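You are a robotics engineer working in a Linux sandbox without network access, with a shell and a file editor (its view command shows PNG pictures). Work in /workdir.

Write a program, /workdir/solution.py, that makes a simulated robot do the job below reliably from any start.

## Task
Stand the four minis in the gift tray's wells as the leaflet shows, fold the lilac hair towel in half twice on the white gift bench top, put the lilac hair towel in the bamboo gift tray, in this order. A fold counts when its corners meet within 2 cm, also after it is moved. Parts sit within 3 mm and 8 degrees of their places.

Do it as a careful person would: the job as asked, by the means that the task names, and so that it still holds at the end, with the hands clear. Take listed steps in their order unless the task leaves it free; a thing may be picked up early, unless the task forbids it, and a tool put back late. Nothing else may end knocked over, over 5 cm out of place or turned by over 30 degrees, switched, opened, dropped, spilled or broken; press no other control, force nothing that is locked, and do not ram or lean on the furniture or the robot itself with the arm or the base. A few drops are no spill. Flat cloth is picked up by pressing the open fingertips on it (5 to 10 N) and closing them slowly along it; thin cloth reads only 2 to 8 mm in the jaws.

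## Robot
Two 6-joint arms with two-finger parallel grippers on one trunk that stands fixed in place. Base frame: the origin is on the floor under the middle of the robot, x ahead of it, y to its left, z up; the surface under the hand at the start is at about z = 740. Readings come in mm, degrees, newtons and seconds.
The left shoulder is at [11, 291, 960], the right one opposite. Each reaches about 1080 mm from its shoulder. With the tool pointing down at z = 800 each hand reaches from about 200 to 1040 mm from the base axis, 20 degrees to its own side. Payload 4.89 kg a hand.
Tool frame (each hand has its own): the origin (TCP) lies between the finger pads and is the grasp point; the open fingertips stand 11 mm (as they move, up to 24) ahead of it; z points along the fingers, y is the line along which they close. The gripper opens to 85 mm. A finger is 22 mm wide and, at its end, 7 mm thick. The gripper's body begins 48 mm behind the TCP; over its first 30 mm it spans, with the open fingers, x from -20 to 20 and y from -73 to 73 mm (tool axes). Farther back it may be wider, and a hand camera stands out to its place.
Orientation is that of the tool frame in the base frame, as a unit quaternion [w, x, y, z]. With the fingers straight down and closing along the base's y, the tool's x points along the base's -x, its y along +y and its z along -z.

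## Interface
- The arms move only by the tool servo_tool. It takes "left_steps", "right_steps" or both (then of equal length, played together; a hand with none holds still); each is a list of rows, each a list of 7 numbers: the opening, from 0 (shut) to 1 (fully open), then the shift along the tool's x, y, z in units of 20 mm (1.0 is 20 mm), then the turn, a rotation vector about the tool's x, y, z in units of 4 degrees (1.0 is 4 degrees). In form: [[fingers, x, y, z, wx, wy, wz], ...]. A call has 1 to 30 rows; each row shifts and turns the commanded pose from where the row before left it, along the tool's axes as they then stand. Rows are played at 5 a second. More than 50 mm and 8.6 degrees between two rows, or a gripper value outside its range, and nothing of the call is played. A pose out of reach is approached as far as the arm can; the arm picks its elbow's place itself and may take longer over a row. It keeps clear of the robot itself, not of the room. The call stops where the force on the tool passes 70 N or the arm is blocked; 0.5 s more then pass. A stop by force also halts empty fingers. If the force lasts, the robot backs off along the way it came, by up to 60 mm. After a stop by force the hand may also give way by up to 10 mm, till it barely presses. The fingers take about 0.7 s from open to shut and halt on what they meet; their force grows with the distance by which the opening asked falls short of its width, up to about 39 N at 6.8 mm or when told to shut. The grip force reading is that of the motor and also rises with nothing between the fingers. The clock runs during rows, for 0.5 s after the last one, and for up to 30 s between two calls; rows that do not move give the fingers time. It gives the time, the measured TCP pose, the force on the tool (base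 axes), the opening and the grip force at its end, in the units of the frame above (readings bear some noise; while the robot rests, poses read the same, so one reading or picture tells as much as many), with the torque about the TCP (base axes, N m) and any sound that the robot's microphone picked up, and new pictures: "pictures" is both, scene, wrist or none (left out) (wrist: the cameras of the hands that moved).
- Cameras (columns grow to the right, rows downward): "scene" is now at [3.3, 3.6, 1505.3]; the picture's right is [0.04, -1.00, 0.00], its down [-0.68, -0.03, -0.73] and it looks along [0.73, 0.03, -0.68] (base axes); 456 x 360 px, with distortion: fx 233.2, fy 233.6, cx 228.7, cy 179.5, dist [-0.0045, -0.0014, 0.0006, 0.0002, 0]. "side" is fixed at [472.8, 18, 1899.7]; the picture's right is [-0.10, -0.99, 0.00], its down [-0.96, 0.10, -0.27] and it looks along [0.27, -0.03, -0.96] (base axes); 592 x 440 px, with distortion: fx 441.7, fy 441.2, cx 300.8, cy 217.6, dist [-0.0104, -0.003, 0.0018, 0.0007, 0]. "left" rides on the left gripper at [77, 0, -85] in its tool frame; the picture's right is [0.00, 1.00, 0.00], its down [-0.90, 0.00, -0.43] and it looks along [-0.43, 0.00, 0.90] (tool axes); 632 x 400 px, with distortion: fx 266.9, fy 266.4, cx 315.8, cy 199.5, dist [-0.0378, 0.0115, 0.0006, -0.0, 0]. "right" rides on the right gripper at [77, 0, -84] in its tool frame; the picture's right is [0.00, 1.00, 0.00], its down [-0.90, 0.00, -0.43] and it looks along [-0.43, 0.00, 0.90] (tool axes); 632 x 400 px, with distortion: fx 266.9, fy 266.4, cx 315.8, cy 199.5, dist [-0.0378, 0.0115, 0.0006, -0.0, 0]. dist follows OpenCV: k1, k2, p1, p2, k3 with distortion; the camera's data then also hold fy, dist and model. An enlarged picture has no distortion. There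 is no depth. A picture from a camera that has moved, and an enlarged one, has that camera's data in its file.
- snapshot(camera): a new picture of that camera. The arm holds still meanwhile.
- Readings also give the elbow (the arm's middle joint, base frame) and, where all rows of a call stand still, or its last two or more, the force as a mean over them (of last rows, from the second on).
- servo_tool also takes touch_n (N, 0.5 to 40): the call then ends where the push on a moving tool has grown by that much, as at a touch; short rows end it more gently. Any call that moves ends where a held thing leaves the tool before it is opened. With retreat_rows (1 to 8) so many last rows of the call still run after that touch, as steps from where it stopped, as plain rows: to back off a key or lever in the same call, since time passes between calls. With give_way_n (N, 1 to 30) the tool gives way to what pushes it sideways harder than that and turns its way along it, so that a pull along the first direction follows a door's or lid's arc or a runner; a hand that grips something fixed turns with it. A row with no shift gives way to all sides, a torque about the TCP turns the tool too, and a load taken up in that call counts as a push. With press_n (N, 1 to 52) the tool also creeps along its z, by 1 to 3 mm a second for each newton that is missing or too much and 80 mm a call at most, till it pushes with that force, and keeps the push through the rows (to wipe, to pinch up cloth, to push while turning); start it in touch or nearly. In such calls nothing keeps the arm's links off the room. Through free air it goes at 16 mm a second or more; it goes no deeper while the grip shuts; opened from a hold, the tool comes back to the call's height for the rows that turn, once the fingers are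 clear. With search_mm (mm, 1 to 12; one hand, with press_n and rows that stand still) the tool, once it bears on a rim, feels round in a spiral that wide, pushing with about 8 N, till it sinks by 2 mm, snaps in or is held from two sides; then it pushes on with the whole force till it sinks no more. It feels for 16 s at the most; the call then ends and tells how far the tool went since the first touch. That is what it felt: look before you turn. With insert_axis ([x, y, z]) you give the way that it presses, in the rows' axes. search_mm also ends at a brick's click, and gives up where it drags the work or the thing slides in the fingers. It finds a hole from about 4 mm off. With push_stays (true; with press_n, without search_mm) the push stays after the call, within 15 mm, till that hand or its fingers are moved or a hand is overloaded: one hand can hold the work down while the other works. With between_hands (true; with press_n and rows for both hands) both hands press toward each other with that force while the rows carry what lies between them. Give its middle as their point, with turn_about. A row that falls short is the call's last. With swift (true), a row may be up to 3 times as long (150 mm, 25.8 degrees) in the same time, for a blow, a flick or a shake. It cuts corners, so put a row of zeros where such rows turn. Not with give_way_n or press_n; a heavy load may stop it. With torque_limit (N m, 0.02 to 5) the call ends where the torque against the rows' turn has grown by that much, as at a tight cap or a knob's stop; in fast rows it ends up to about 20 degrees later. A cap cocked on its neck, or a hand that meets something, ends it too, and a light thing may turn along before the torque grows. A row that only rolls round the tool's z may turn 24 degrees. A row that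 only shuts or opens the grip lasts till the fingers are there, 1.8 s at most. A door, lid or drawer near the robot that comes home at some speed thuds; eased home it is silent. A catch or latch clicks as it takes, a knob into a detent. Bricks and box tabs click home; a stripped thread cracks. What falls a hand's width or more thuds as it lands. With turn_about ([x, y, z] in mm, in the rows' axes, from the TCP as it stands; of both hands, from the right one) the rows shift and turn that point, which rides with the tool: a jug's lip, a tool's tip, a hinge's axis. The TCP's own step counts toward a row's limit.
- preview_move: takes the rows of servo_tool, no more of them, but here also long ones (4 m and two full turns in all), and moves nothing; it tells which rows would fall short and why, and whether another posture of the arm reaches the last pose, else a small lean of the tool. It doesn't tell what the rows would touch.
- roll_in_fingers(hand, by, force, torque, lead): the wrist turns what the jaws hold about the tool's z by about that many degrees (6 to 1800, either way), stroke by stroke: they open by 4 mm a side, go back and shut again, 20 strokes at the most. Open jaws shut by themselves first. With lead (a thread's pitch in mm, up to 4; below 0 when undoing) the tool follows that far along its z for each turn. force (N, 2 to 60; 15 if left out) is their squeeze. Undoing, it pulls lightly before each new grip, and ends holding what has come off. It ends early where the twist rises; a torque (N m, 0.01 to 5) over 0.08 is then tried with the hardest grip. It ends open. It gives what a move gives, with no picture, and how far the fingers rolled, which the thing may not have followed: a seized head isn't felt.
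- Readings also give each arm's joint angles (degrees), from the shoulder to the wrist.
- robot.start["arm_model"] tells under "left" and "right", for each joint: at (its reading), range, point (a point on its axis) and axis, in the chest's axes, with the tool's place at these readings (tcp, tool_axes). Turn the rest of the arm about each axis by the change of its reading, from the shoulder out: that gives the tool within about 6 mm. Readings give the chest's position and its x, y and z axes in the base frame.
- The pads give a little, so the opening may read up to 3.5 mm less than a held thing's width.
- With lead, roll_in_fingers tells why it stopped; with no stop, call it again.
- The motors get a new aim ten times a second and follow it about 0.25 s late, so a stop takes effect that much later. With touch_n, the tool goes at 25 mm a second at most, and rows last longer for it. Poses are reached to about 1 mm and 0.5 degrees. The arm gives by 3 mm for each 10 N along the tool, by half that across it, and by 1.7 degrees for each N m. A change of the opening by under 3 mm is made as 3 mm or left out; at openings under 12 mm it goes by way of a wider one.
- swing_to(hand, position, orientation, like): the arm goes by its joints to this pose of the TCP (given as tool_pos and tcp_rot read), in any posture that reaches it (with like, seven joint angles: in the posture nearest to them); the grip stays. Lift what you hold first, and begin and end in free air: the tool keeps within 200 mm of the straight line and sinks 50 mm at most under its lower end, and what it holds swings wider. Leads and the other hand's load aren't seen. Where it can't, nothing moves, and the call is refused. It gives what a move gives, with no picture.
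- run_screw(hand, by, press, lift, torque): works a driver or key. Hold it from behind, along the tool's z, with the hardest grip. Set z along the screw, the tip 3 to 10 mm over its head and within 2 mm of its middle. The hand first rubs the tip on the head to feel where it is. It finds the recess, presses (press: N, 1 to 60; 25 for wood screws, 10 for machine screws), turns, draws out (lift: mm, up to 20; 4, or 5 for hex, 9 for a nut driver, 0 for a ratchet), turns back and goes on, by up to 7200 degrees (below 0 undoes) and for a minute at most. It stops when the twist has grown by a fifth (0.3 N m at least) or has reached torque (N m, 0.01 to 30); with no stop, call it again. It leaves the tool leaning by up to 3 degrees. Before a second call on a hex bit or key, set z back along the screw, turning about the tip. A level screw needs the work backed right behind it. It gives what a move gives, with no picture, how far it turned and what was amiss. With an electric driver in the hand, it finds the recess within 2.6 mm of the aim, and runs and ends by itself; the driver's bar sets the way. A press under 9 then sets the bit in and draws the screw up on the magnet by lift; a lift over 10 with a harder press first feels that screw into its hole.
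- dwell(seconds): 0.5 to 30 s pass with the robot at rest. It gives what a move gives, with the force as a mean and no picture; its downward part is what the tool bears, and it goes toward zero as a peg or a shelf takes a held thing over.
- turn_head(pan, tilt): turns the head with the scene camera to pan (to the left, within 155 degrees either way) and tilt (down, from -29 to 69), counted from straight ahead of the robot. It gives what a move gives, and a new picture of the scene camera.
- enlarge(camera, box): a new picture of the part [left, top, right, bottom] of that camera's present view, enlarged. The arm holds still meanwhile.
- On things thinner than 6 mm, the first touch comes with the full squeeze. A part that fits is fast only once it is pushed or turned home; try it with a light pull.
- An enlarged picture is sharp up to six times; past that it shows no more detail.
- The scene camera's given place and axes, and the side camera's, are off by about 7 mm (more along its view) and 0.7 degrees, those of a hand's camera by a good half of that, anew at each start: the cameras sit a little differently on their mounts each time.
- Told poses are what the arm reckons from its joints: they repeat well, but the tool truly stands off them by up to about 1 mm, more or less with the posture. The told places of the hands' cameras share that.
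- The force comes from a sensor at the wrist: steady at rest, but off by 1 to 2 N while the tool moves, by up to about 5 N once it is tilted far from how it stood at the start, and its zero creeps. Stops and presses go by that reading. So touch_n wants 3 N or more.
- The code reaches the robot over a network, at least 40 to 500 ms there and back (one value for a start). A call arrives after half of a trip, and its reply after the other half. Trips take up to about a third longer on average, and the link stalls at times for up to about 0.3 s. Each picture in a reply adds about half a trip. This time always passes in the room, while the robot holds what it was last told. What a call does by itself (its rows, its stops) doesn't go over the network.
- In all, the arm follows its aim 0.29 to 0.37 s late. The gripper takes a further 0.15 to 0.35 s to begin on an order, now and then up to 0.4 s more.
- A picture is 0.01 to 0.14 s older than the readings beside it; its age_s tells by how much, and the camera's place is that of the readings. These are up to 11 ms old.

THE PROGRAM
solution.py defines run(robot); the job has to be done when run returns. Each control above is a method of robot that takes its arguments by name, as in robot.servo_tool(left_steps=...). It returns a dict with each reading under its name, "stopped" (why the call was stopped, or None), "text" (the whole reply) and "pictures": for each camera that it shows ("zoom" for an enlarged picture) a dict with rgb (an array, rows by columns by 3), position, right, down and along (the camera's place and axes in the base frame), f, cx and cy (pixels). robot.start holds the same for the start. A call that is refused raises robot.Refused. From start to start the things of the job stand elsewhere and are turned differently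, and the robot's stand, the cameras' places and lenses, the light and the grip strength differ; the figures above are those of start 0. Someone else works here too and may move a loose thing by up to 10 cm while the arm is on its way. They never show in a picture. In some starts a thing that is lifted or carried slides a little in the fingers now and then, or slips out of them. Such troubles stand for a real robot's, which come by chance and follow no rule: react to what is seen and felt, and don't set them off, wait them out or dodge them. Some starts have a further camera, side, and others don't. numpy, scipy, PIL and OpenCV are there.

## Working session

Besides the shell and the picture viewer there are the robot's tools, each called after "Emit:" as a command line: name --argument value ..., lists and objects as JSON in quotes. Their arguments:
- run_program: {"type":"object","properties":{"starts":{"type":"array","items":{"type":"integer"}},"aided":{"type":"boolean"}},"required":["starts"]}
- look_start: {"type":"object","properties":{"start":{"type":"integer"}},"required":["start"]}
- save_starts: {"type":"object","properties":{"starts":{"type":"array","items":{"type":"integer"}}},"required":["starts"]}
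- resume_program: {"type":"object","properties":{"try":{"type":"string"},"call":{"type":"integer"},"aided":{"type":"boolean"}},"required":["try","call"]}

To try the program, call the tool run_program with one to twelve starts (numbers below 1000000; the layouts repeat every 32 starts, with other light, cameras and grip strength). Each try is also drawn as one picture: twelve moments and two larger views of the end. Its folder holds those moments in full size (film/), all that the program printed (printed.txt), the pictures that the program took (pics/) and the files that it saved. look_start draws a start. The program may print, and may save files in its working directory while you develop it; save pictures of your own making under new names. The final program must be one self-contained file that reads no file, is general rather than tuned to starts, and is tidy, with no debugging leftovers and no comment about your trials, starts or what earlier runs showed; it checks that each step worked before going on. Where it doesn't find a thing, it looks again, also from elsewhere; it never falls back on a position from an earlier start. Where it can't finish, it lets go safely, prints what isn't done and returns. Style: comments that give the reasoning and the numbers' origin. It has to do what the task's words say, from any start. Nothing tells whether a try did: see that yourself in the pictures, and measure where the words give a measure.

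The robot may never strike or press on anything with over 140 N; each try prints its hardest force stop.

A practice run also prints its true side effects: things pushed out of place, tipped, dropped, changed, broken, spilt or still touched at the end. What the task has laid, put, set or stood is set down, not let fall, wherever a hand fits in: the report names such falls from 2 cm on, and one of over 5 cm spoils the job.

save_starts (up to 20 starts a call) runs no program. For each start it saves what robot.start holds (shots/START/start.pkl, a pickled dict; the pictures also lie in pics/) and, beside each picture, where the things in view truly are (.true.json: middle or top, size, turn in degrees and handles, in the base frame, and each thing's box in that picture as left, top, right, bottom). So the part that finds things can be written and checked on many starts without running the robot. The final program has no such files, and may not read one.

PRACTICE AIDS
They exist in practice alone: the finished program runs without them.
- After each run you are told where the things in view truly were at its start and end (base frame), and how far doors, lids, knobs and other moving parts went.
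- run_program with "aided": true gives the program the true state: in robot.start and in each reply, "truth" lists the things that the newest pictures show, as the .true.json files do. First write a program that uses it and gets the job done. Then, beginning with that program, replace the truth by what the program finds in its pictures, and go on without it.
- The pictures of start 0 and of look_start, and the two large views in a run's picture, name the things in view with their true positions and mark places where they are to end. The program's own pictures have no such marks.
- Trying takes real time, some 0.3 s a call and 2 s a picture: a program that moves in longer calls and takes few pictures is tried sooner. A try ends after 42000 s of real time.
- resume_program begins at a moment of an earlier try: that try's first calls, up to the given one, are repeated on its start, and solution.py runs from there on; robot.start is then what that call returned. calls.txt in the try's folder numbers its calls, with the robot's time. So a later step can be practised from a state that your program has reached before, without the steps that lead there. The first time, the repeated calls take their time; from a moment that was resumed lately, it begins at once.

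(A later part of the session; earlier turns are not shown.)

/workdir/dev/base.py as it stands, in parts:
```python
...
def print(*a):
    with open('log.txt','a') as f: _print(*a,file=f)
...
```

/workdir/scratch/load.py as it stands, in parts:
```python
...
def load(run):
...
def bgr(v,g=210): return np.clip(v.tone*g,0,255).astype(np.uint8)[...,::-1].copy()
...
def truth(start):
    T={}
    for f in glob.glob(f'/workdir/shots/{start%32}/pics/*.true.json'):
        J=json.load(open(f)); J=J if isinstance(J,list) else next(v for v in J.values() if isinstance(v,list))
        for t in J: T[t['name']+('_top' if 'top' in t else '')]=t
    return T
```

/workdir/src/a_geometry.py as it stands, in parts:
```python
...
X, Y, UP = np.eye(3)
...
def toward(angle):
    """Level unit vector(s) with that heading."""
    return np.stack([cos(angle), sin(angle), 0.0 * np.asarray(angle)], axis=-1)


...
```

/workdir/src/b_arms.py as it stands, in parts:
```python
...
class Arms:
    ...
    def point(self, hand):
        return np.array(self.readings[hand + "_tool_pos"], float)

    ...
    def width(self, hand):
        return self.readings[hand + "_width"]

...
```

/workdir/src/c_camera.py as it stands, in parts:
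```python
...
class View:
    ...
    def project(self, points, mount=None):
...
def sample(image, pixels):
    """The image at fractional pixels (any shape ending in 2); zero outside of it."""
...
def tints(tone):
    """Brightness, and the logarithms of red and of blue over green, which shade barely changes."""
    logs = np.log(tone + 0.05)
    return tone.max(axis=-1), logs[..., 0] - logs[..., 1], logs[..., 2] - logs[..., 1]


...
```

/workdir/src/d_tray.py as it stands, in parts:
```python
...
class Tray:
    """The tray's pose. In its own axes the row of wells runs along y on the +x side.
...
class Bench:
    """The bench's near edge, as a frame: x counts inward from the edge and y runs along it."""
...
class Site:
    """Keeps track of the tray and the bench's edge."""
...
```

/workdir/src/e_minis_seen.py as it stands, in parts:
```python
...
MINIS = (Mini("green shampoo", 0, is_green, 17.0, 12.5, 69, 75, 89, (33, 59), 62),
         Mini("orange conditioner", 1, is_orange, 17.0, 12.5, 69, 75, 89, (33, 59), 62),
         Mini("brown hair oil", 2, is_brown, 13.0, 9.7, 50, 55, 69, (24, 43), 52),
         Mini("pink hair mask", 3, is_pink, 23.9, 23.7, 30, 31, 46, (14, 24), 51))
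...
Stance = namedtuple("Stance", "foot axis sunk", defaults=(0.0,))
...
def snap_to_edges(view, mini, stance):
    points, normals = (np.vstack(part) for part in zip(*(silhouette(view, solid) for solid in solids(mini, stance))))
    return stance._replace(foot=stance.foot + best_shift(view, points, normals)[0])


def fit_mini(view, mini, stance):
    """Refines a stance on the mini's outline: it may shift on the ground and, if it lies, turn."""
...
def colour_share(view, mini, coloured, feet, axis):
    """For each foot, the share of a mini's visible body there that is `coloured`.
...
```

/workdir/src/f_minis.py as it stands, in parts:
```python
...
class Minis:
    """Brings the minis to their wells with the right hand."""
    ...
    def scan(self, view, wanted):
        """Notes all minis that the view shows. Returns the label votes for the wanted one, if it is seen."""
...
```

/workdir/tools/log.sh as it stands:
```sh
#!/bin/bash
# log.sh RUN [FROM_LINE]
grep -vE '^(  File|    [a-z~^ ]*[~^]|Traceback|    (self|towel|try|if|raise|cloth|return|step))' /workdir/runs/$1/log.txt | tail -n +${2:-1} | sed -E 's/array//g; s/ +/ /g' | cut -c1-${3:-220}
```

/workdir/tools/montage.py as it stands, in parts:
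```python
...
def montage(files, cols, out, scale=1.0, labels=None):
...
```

Emit:
run_program --starts '[80,66,137,3212,205,327,401,515]' --aided true

```text
start 80: the program ran to its end; ended at 678 s after 330 calls; force stops 0; side effects: none; picture: runs/021_start80/film.png
truly, at the start (base frame, mm): bamboo gift tray middle [809.0, -225.0, 756.0], turned 90.0 degrees; green mini shampoo bottle middle [828.0, -513.0, 784.0], turned -34.0 degrees; orange mini conditioner bottle middle [693.0, -501.0, 784.0], turned 90.0 degrees; brown mini hair oil bottle middle [957.0, -425.0, 774.0], turned 5.0 degrees; pink mini hair mask jar middle [814.0, -429.0, 763.0], turned 78.0 degrees; lilac hair towel middle [859.0, 237.0, 743.0], its own corners [[689.0, 38.0, 743.0], [978.0, 3.0, 743.0], [1033.0, 438.0, 743.0], [736.0, 472.0, 745.0]], 99% lying open; white gift bench top top [960.0, 0.0, 740.0], turned -90.0 degrees; bamboo gift tray top [809.0, -257.0, 746.0], turned 90.0 degrees
truly, at the end (base frame, mm): bamboo gift tray middle [809.0, -223.0, 756.0], turned 90.0 degrees; green mini shampoo bottle middle [716.0, -126.0, 790.0], turned 91.0 degrees; orange mini conditioner bottle middle [777.0, -125.0, 790.0], turned 71.0 degrees; brown mini hair oil bottle middle [835.0, -125.0, 780.0], turned 85.0 degrees; pink mini hair mask jar middle [898.0, -125.0, 769.0], turned -153.0 degrees; lilac hair towel middle [859.0, 237.0, 743.0], its own corners [[689.0, 38.0, 743.0], [978.0, 3.0, 743.0], [1033.0, 438.0, 743.0], [736.0, 472.0, 745.0]], 99% lying open; white gift bench top top [960.0, 0.0, 740.0], turned -90.0 degrees; bamboo gift tray top [809.0, -255.0, 746.0], turned 90.0 degrees
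Trouble: the pink hair mask does not come to stand as it should.
Trouble: the pink hair mask does not come to stand as it should.
Trouble: the pink hair mask does not come to stand as it should.
Not done: stand the pink hair mask in its well; fold the towel once; fold it again; lay it in the tray.

start 66: the program ran to its end; ended at 238 s after 116 calls; force stops 0; side effects: none; picture: runs/021_start66/film.png
truly, at the start (base frame, mm): bamboo gift tray middle [880.0, -323.0, 756.0], turned -179.0 degrees; green mini shampoo bottle middle [825.0, -618.0, 784.0], turned 72.0 degrees; orange mini conditioner bottle middle [754.0, -571.0, 784.0], turned -126.0 degrees; brown mini hair oil bottle middle [934.0, -571.0, 774.0], turned 179.0 degrees; pink mini hair mask jar middle [860.0, -541.0, 763.0], turned 100.0 degrees; lilac hair towel middle [880.0, 70.0, 743.0], its own corners [[698.0, -118.0, 743.0], [985.0, -171.0, 743.0], [1065.0, 260.0, 743.0], [771.0, 312.0, 745.0]], 99% lying open; white gift bench top top [960.0, -100.0, 740.0], turned -90.0 degrees; bamboo gift tray top [912.0, -322.0, 746.0], turned -179.0 degrees
truly, at the end (base frame, mm): bamboo gift tray middle [880.0, -323.0, 756.0], turned -179.0 degrees; green mini shampoo bottle middle [784.0, -417.0, 790.0], turned -179.0 degrees; orange mini conditioner bottle middle [782.0, -355.0, 790.0], turned -177.0 degrees; brown mini hair oil bottle middle [782.0, -297.0, 780.0], turned 179.0 degrees; pink mini hair mask jar middle [781.0, -236.0, 769.0], turned -178.0 degrees; lilac hair towel middle [880.0, 70.0, 743.0], its own corners [[698.0, -118.0, 743.0], [985.0, -171.0, 743.0], [1065.0, 260.0, 743.0], [771.0, 312.0, 745.0]], 99% lying open; white gift bench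 top top [960.0, -100.0, 740.0], turned -90.0 degrees; bamboo gift tray top [912.0, -322.0, 746.0], turned -179.0 degrees
    cloth, bench = self.bring_to_edge(), self.site.bench
                   ~~~~~~~~~~~~~~~~~~^^
  File "solution.py", line 1420, in bring_to_edge
    turn = FACING[self.folds] - self.facing
           ~~~~~~~~~~~~~~~~~~~^~~~~~~~~~~~~
TypeError: unsupported operand type(s) for -: 'float' and 'list'

start 137: the program ran to its end; ended at 270 s after 123 calls; force stops 0; side effects: none; picture: runs/021_start137/film.png
truly, at the start (base frame, mm): bamboo gift tray middle [837.0, -249.0, 756.0], turned -89.0 degrees; green mini shampoo bottle middle [693.0, -440.0, 784.0], turned 82.0 degrees; orange mini conditioner bottle middle [665.0, -387.0, 784.0], turned -174.0 degrees; brown mini hair oil bottle middle [851.0, -450.0, 774.0], turned 77.0 degrees; pink mini hair mask jar middle [927.0, -435.0, 763.0], turned -15.0 degrees; lilac hair towel middle [880.0, 218.0, 743.0], its own corners [[777.0, -23.0, 743.0], [1064.0, 30.0, 743.0], [986.0, 462.0, 743.0], [692.0, 405.0, 745.0]], 99% lying open; white gift bench top top [910.0, 0.0, 740.0], turned -90.0 degrees; bamboo gift tray top [837.0, -218.0, 746.0], turned -89.0 degrees
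truly, at the end (base frame, mm): bamboo gift tray middle [837.0, -249.0, 756.0], turned -89.0 degrees; green mini shampoo bottle middle [931.0, -345.0, 790.0], turned -89.0 degrees; orange mini conditioner bottle middle [870.0, -346.0, 790.0], turned -90.0 degrees; brown mini hair oil bottle middle [812.0, -347.0, 780.0], turned -89.0 degrees; pink mini hair mask jar middle [750.0, -348.0, 769.0], turned -90.0 degrees; lilac hair towel middle [880.0, 218.0, 743.0], its own corners [[777.0, -23.0, 743.0], [1064.0, 30.0, 743.0], [986.0, 462.0, 743.0], [692.0, 405.0, 745.0]], 99% lying open; white gift bench top top [910.0, 0.0, 740.0], turned -90.0 degrees; bamboo gift tray top [837.0, -218.0, 746.0], turned -89.0 degrees
Trouble: stopped in row 5 (right hand): the held thing left the tool; the commanded pose is now the measured one.
    cloth, bench = self.bring_to_edge(), self.site.bench
                   ~~~~~~~~~~~~~~~~~~^^
  File "solution.py", line 1420, in bring_to_edge
    turn = FACING[self.folds] - self.facing
           ~~~~~~~~~~~~~~~~~~~^~~~~~~~~~~~~
TypeError: unsupported operand type(s) for -: 'float' and 'list'

start 3212: the program ran to its end; ended at 554 s after 243 calls; force stops 0; side effects: none; picture: runs/021_start3212/film.png
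truly, at the start (base frame, mm): bamboo gift tray middle [791.0, -143.0, 756.0], turned -101.0 degrees; green mini shampoo bottle middle [845.0, -380.0, 784.0], turned -161.0 degrees; orange mini conditioner bottle middle [686.0, -399.0, 784.0], turned -29.0 degrees; brown mini hair oil bottle middle [978.0, -436.0, 774.0], turned -35.0 degrees; pink mini hair mask jar middle [765.0, -415.0, 763.0], turned -54.0 degrees; lilac hair towel middle [848.0, 332.0, 743.0], its own corners [[638.0, 175.0, 743.0], [913.0, 77.0, 743.0], [1061.0, 490.0, 743.0], [779.0, 588.0, 745.0]], 99% lying open; white gift bench top top [910.0, 100.0, 740.0], turned -90.0 degrees; bamboo gift tray top [797.0, -112.0, 746.0], turned -101.0 degrees
truly, at the end (base frame, mm): bamboo gift tray middle [795.0, -143.0, 756.0], turned -101.0 degrees; green mini shampoo bottle middle [867.0, -256.0, 790.0], turned -105.0 degrees; orange mini conditioner bottle middle [808.0, -244.0, 790.0], turned -100.0 degrees; brown mini hair oil bottle middle [752.0, -234.0, 780.0], turned -98.0 degrees; pink mini hair mask jar middle [690.0, -224.0, 769.0], turned -110.0 degrees; lilac hair towel middle [848.0, 332.0, 743.0], its own corners [[638.0, 175.0, 743.0], [913.0, 77.0, 743.0], [1061.0, 490.0, 743.0], [779.0, 588.0, 745.0]], 99% lying open; white gift bench top top [910.0, 100.0, 740.0], turned -90.0 degrees; bamboo gift tray top [800.0, -112.0, 746.0], turned -101.0 degrees
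Trouble: the pink hair mask is not in the fingers.
Trouble: the pink hair mask does not come to stand as it should.
Trouble: the pink hair mask does not come to stand as it should.
Not done: stand the pink hair mask in its well; fold the towel once; fold it again; lay it in the tray.

start 205: the program ran to its end; ended at 264 s after 123 calls; force stops 0; side effects: none; picture: runs/021_start205/film.png
truly, at the start (base frame, mm): bamboo gift tray middle [771.0, -119.0, 756.0], turned -95.0 degrees; green mini shampoo bottle middle [834.0, -462.0, 784.0], turned -9.0 degrees; orange mini conditioner bottle middle [899.0, -328.0, 784.0], turned 165.0 degrees; brown mini hair oil bottle middle [704.0, -365.0, 774.0], turned 76.0 degrees; pink mini hair mask jar middle [830.0, -371.0, 763.0], turned 115.0 degrees; lilac hair towel middle [890.0, 277.0, 743.0], its own corners [[708.0, 89.0, 743.0], [995.0, 35.0, 743.0], [1076.0, 466.0, 743.0], [782.0, 519.0, 745.0]], 99% lying open; white gift bench top top [910.0, 100.0, 740.0], turned -90.0 degrees; bamboo gift tray top [773.0, -87.0, 746.0], turned -95.0 degrees
truly, at the end (base frame, mm): bamboo gift tray middle [770.0, -119.0, 756.0], turned -95.0 degrees; green mini shampoo bottle middle [855.0, -224.0, 790.0], turned -94.0 degrees; orange mini conditioner bottle middle [793.0, -219.0, 790.0], turned -94.0 degrees; brown mini hair oil bottle middle [704.0, -365.0, 774.0], turned 76.0 degrees; pink mini hair mask jar middle [830.0, -371.0, 763.0], turned 115.0 degrees; lilac hair towel middle [890.0, 277.0, 743.0], its own corners [[708.0, 89.0, 743.0], [995.0, 35.0, 743.0], [1076.0, 466.0, 743.0], [782.0, 519.0, 745.0]], 99% lying open; white gift bench top top [910.0, 100.0, 740.0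], turned -90.0 degrees; bamboo gift tray top [773.0, -87.0, 746.0], turned -95.0 degrees
Trouble: the brown hair oil is not where it was.
Trouble: the brown hair oil is not where it was.
Trouble: the brown hair oil is not where it was.
Not done: stand the brown hair oil in its well; stand the pink hair mask in its well; fold the towel once; fold it again; lay it in the tray.

start 327: the program ran to its end; ended at 131 s after 56 calls; force stops 0; side effects: none; picture: runs/021_start327/film.png
truly, at the start (base frame, mm): bamboo gift tray middle [790.0, -183.0, 756.0], turned -91.0 degrees; green mini shampoo bottle middle [658.0, -434.0, 784.0], turned 149.0 degrees; orange mini conditioner bottle middle [906.0, -366.0, 784.0], turned 152.0 degrees; brown mini hair oil bottle middle [955.0, -451.0, 774.0], turned 136.0 degrees; pink mini hair mask jar middle [885.0, -470.0, 763.0], turned 60.0 degrees; lilac hair towel middle [810.0, 273.0, 743.0], its own corners [[627.0, 86.0, 743.0], [914.0, 31.0, 743.0], [996.0, 462.0, 743.0], [702.0, 515.0, 745.0]], 99% lying open; white gift bench top top [910.0, 50.0, 740.0], turned -90.0 degrees; bamboo gift tray top [791.0, -152.0, 746.0], turned -91.0 degrees
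truly, at the end (base frame, mm): bamboo gift tray middle [793.0, -170.0, 756.0], turned -89.0 degrees; green mini shampoo bottle middle [780.0, -160.0, 763.0], turned -59.0 degrees; orange mini conditioner bottle middle [906.0, -366.0, 784.0], turned 152.0 degrees; brown mini hair oil bottle middle [955.0, -451.0, 774.0], turned 136.0 degrees; pink mini hair mask jar middle [885.0, -470.0, 763.0], turned 60.0 degrees; lilac hair towel middle [810.0, 273.0, 743.0], its own corners [[627.0, 86.0, 743.0], [914.0, 31.0, 743.0], [996.0, 462.0, 743.0], [702.0, 515.0, 745.0]], 99% lying open; white gift bench top top [910.0, 50.0, 740.0], turned -90.0 degrees; bamboo gift tray top [793.0, -139.0, 746.0], turned -89.0 degrees
Trouble: stopped in row 12 (right hand): the held thing left the tool; the commanded pose is now the measured one.
Trouble: the green shampoo has slid in the fingers.
Trouble: there is no room for the fingers round the toppled green shampoo.
Not done: stand the green shampoo in its well; stand the orange conditioner in its well; stand the brown hair oil in its well; stand the pink hair mask in its well; fold the towel once; fold it again; lay it in the tray.

start 401: the program ran to its end; ended at 634 s after 301 calls; force stops 0; side effects: none; picture: runs/021_start401/film.png
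truly, at the start (base frame, mm): bamboo gift tray middle [838.0, -131.0, 756.0], turned -94.0 degrees; green mini shampoo bottle middle [945.0, -368.0, 784.0], turned -128.0 degrees; orange mini conditioner bottle middle [907.0, -446.0, 784.0], turned 100.0 degrees; brown mini hair oil bottle middle [693.0, -397.0, 774.0], turned -34.0 degrees; pink mini hair mask jar middle [851.0, -336.0, 763.0], turned 172.0 degrees; lilac hair towel middle [818.0, 293.0, 743.0], its own corners [[626.0, 115.0, 743.0], [909.0, 46.0, 743.0], [1014.0, 472.0, 743.0], [723.0, 540.0, 745.0]], 99% lying open; white gift bench top top [910.0, 100.0, 740.0], turned -90.0 degrees; bamboo gift tray top [840.0, -99.0, 746.0], turned -94.0 degrees
truly, at the end (base frame, mm): bamboo gift tray middle [848.0, -136.0, 756.0], turned -91.0 degrees; green mini shampoo bottle middle [939.0, -235.0, 790.0], turned -93.0 degrees; orange mini conditioner bottle middle [877.0, -235.0, 790.0], turned -92.0 degrees; brown mini hair oil bottle middle [820.0, -233.0, 780.0], turned -88.0 degrees; pink mini hair mask jar middle [758.0, -233.0, 769.0], turned 167.0 degrees; lilac hair towel middle [818.0, 293.0, 743.0], its own corners [[626.0, 115.0, 743.0], [909.0, 46.0, 743.0], [1014.0, 472.0, 743.0], [723.0, 540.0, 745.0]], 99% lying open; white gift bench top top [910.0, 100.0, 740.0], turned -90.0 degrees; bamboo gift tray top [848.0, -104.0, 746.0], turned -91.0 degrees
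Trouble: the pink hair mask does not come to stand as it should.
Trouble: the pink hair mask does not come to stand as it should.
Trouble: the pink hair mask does not come to stand as it should.
Not done: stand the pink hair mask in its well; fold the towel once; fold it again; lay it in the tray.

start 515: the program ran to its end; ended at 233 s after 120 calls; force stops 0; side effects: none; picture: runs/021_start515/film.png
truly, at the start (base frame, mm): bamboo gift tray middle [816.0, -276.0, 756.0], turned -86.0 degrees; green mini shampoo bottle middle [774.0, -493.0, 784.0], turned -26.0 degrees; orange mini conditioner bottle middle [872.0, -587.0, 784.0], turned -4.0 degrees; brown mini hair oil bottle middle [883.0, -478.0, 774.0], turned 36.0 degrees; pink mini hair mask jar middle [687.0, -556.0, 763.0], turned 136.0 degrees; lilac hair towel middle [873.0, 162.0, 743.0], its own corners [[760.0, -74.0, 743.0], [1049.0, -33.0, 743.0], [988.0, 401.0, 743.0], [693.0, 357.0, 745.0]], 99% lying open; white gift bench top top [910.0, -50.0, 740.0], turned -90.0 degrees; bamboo gift tray top [814.0, -245.0, 746.0], turned -86.0 degrees
truly, at the end (base frame, mm): bamboo gift tray middle [815.0, -276.0, 756.0], turned -86.0 degrees; green mini shampoo bottle middle [914.0, -368.0, 790.0], turned -84.0 degrees; orange mini conditioner bottle middle [854.0, -372.0, 790.0], turned -86.0 degrees; brown mini hair oil bottle middle [795.0, -376.0, 780.0], turned -84.0 degrees; pink mini hair mask jar middle [734.0, -379.0, 769.0], turned -85.0 degrees; lilac hair towel middle [873.0, 162.0, 743.0], its own corners [[760.0, -74.0, 743.0], [1049.0, -33.0, 743.0], [988.0, 401.0, 743.0], [693.0, 357.0, 745.0]], 99% lying open; white gift bench top top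 [910.0, -50.0, 740.0], turned -90.0 degrees; bamboo gift tray top [813.0, -245.0, 746.0], turned -86.0 degrees
    cloth, bench = self.bring_to_edge(), self.site.bench
                   ~~~~~~~~~~~~~~~~~~^^
  File "solution.py", line 1420, in bring_to_edge
    turn = FACING[self.folds] - self.facing
           ~~~~~~~~~~~~~~~~~~~^~~~~~~~~~~~~
TypeError: unsupported operand type(s) for -: 'float' and 'list'
```

```bash
cd /workdir && sed -i 's/turn = FACING\[self.folds\] - self.facing$/turn = FACING[self.folds] - self.facing[self.folds]/' src/h_towel.py; f() { tools/log.sh $1 1 130 | grep -v settle; }; echo 327; f 021_start327; echo 137; f 021_start137 | grep -B4 -A6 TROUBLE; echo 205; f 021_start205 | grep -A5 -m1 brown; echo 3212; f 021_start3212 | grep -A32 -m1 pink | grep -v tray
```

```text
327
[c13 p7 t26] calibrated [ 790.3 -183.6 -90.5 600.3 -0. -3.2 2.2 -8.7 0.1 -0.1 -0.1 1.4 -6. -2.5 -0. 0.3 0.3] 0.9251412429378532
[c15 p9 t26] seen green shampoo [ 659.4 -436.3 740. ] 
[c17 p10 t35] seen green shampoo [ 657. -433.2 740. ] 
[c19 p11 t40] seen green shampoo [ 657.8 -433.7 740. ] 
[c19 p11 t40] label 59.0 2.0
[c19 p11 t40] plan 120.54219120513312 0.0 0 30
[c21 p12 t45] seen green shampoo [ 657.7 -434.5 740. ] 
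[c26 p13 t58] TROUBLE stopped in row 12 (right hand): the held thing left the tool; the commanded pose is now the measured one
[c30 p15 t62] seen green shampoo [ 703.8 -407.4 740. ] 
[c32 p16 t70] seen green shampoo [ 701.4 -404.5 740. ] 
[c34 p17 t75] seen green shampoo [ 702.4 -405.5 740. ] 
[c34 p17 t75] label 107.5 1.5
[c34 p17 t75] plan 72.0152623437076 0.0 0 30
[c36 p18 t79] seen green shampoo [ 702.2 -405.9 740. ] 
[c42 p20 t93] slide [-3 -6] 0.17 -0.03
[c42 p20 t93] TROUBLE the green shampoo has slid in the fingers
[c44 p20 t101] lowered [-92.1 129.8 10.5] [-0.2, 0.6, -0.5]
[c50 p22 t110] seen green shampoo [ 743.1 -182.6 763. ] [0.9 0.5 0. ]
[c52 p23 t120] seen green shampoo [ 742.1 -183.3 763. ] [0.9 0.5 0. ]
[c52 p23 t120] tray [0. 0. 0.] [ 793.2 -171. -89.2] 0.95
[c54 p24 t124] seen green shampoo [ 742.5 -182.7 763. ] [0.9 0.5 0. ]
[c54 p24 t124] tray [0. 1.2 0. ] [ 793.4 -170.5 -89.2] 0.95
[c54 p24 t124] label 81.5 7.5
[c54 p24 t124] TROUBLE there is no room for the fingers round the toppled green shampoo
[c56 p24 t131] end, real 308
137
[c17 p10 t33] seen green shampoo [ 692.6 -441. 740. ] 
[c17 p10 t33] label -8.5 1.5
[c17 p10 t33] plan -170.7808983520426 -0.0 0 18
[c19 p11 t41] seen green shampoo [ 692.4 -439.7 740. ] 
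[c24 p12 t52] TROUBLE stopped in row 5 (right hand): the held thing left the tool; the commanded pose is now the measured one
[c28 p14 t56] seen green shampoo [ 697.4 -444.5 740. ] 
[c30 p15 t64] seen green shampoo [ 696.1 -444.7 740. ] 
[c30 p15 t64] label -6.0 1.0
[c30 p15 t64] plan -173.29538214797338 -0.0 0 20
[c32 p16 t72] seen green shampoo [ 696. -443.4 740. ] 
[c38 p18 t88] slide [0 0] 0.43 0.16
205
[c65 p25 t130] seen brown hair oil [ 706. -365.8 740. ] 
[c71 p28 t144] seen brown hair oil [ 706. -365.8 740. ] 
[c77 p31 t159] seen brown hair oil [ 706. -365.8 740. ] 
[c83 p34 t174] seen brown hair oil [ 706. -365.8 740. ] 
[c83 p34 t174] TROUBLE the brown hair oil is not where it was
[c85 p36 t174] seen brown hair oil [ 706. -365.8 740. ] 
3212
[c88 p33 t193] seen pink hair mask [ 766.4 -415. 740. ] 
[c90 p34 t201] seen pink hair mask [ 765.5 -413.6 740. ] 
[c92 p35 t208] seen pink hair mask [ 766.2 -413.6 740. ] 
[c92 p35 t208] label -142.5 3.5
[c92 p35 t208] plan -48.72652658171626 -0.0 0 20
[c94 p36 t212] seen pink hair mask [ 766.5 -413.5 740. ] 
[c97 p36 t221] TROUBLE the pink hair mask is not in the fingers
[c101 p38 t225] seen pink hair mask [ 679.5 -401.4 740. ] 
[c103 p39 t232] seen pink hair mask [ 678.7 -399.9 740. ] 
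[c105 p40 t237] seen pink hair mask [ 679. -400. 740.] 
[c105 p40 t237] label -140.0 4.0
[c105 p40 t237] plan -51.2165518194783 -0.0 0 20
[c107 p41 t241] seen pink hair mask [ 678.9 -399.8 740. ] 
[c113 p43 t253] slide [0 0] 0.59 0.21
[c118 p43 t263] lowered [-0.1 0.5 0. ] [-0.1, -0.1, 1.1]
[c122 p44 t271] seen pink hair mask [ 684.5 -219.3 746. ] 
[c124 p45 t276] seen pink hair mask [ 686.2 -220. 746. ] 
[c124 p45 t276] label 81.0 10.0
[c124 p45 t276] plan 87.78942263870721 0.0 0 14
[c126 p46 t280] seen pink hair mask [ 685.7 -220.6 746. ] 
[c131 p46 t294] lowered [ 0. 0.8 -0.2] [-0.4, -0.4, 2.8]
[c135 p47 t300] seen pink hair mask [ 684.2 -218.7 746. ] 
[c137 p48 t305] seen pink hair mask [ 685.6 -219.6 746. ] 
[c137 p48 t305] label 33.0 7.0
[c137 p48 t305] plan 135.73329005211582 0.0 0 13
[c139 p49 t308] seen pink hair mask [ 685.3 -219.8 746. ] 
```

```bash
cd /workdir && cat > scratch/t6.py <<'EOF'
exec(open('/workdir/scratch/load.py').read())
A=load('021_start327'); B=load('021_start205'); C=load('021_start3212')
def c(v,w=110,y0=110,y1=330,k=1.6): return cv2.resize(bgr(v)[y0:y1,316-w:316+w],None,fx=k,fy=k,interpolation=cv2.INTER_CUBIC)
montage([c(A[19]),c(A[20]),c(A[24],y0=70,y1=290),c(B[26],55,130,240,3.2),c(C[39],55,120,230,3.2),c(C[40],55,120,230,3.2),c(C[44],55,120,230,3.2),c(C[45],55,120,230,3.2)],4,'scratch/m.png',1)
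for v in A[19:21]: print(v.arms.width('right'),v.arms.readings['right_finger_force'],v.arms.point('right'),[t for n,t in v.truth.items() if 'green' in n])
EOF
python3 scratch/t6.py; sed -n '24,27p;39,46p' runs/021_start327/calls.txt | cut -c1-150
```

```text
33.3 16.7 [ 701.9 -406.5  802.3] [{'name': 'green mini shampoo bottle', 'centre': [702.0, -406.0, 785.0], 'size': [34.0, 34.0, 89.0], 'yaw': -164.0, 'tilt': 0, 'foot_top_z': [740.0, 829.0]}]
32.9 14.8 [ 883.3 -282.8  846.3] [{'name': 'green mini shampoo bottle', 'centre': [870.0, -291.0, 813.0], 'size': [34.0, 34.0, 89.0], 'yaw': -76.0, 'tilt': 49, 'foot_top_z': [766.0, 859.0]}]
24 54.5 s servo_tool
25 54.7 s snapshot
26 57.9 s servo_tool
27 59.4 s servo_tool
39 87.1 s servo_tool
40 87.4 s snapshot
41 92.6 s servo_tool
42 92.9 s snapshot
43 95.9 s servo_tool
44 100.7 s servo_tool
45 103.6 s servo_tool
46 105.1 s servo_tool
```

View /workdir/scratch/m.png

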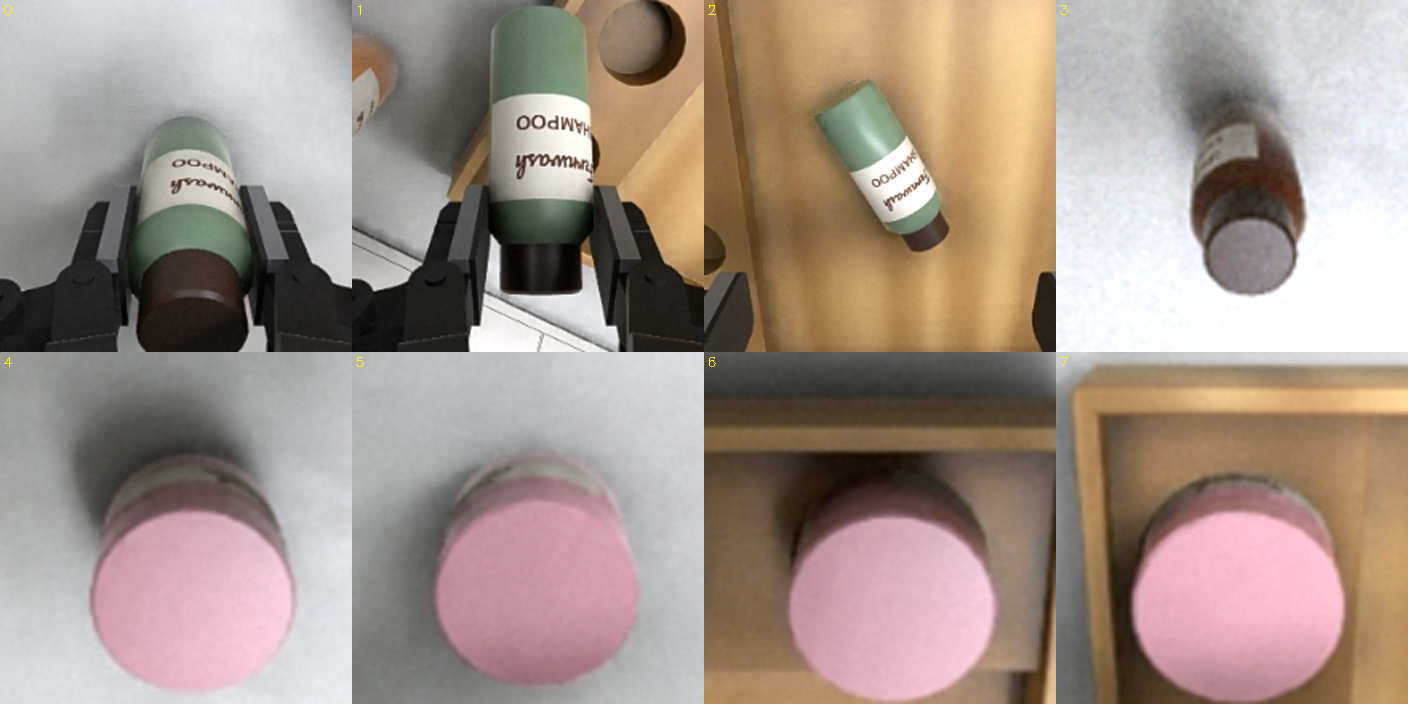

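```bash
cd /workdir && for s in 80 401; do echo $s $(tools/log.sh 021_start$s | grep -E 'label|lowered' | head -16 | sed -E 's/ p[0-9]+ t[0-9]+//; s/lowered.*/LOW/; s/label //' | tr '\n' ' '); done; cat > scratch/t6.py <<'EOF'
exec(open('/workdir/scratch/load.py').read())
def debug(*a,**k): print(*a)
B=load('021_start205'); v=B[26]
T=truth(205); tr=T['bamboo gift tray']; site=Site(None,None); site.tray=Tray(*tr['centre'][:2],tr['yaw']); site.bench=Bench(600,0)
m=MINIS[2]; st0=Stance(np.array([704,-365,740.]),UP)
for st in (st0,snap_to_edges(v,m,st0)):
    st,su=fit_mini(v,m,st); print(st.foot,su,colour_share(v,m,np.float32(m.colour(v.tone)),st.foot[None],UP))
print(v.white,np.array(tints(sample(v.tone,v.project(st.foot+toward(np.arange(0,360,45.))*13+UP*47)))).round(2),np.array(tints(v.tone[100:140,200:240].mean((0,1)))))
Minis(None,None,site).scan(v,None)
V=load('021_start80'); print([(v.call,[t['yaw'] for n,t in v.truth.items() if 'orange' in n][0]) for v in V[18::8]])
EOF
python3 scratch/t6.py
```

```text
80 [c19] -125.5 2.5 [c33] LOW [c37] 0.5 2.5 [c43] 0.0 1.0 [c54] LOW [c60] 19.5 17.5 [c67] LOW [c73] 11.0 30.0 [c81] -86.5 1.5 [c95] LOW [c101] 7.0 5.0 [c108] LOW [c114] 2.5 8.5 [c120] -14.0 2.0 [c132] LOW [c138] 42.0 8.0
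401 [c17] 143.5 2.5 [c31] LOW [c35] 175.5 2.5 [c41] 10.5 1.5 [c53] LOW [c57] 172.0 2.0 [c65] -127.0 2.0 [c79] LOW [c85] 171.5 6.5 [c93] 82.0 2.0 [c107] LOW [c113] 95.0 11.0 [c120] LOW [c126] 30.5 11.5 [c133] LOW [c139] 42.0 5.0
[ 704.12 -364.57  740.  ] 0.7058823529411765 [0.75]
[ 703.87 -357.42  740.  ] 0.49019607843137253 [0.17]
[140. 137. 119.] [[ 1.19  0.59  0.67  0.87  1.29  0.44  0.24  0.34]
 [-0.01  0.04  0.04  0.02 -0.    0.38  0.2   0.27]
 [ 0.02 -0.02  0.01  0.02  0.03 -0.35 -0.22 -0.12]] [ 0.89 -0.   -0.  ]
  mini orange conditioner [ 793.3  -217.93  746.  ] 0.85 0.51
  mini pink hair mask [ 831.39 -370.21  740.  ] 0.63 0.98
  mini pink hair mask [ 831.37 -370.22  740.  ] 0.64 0.98
[(43, 90.0), (73, 70.0), (99, 70.0), (122, 70.0), (153, 70.0), (190, 70.0), (220, 70.0), (250, 70.0), (280, 70.0), (317, 71.0)]
```

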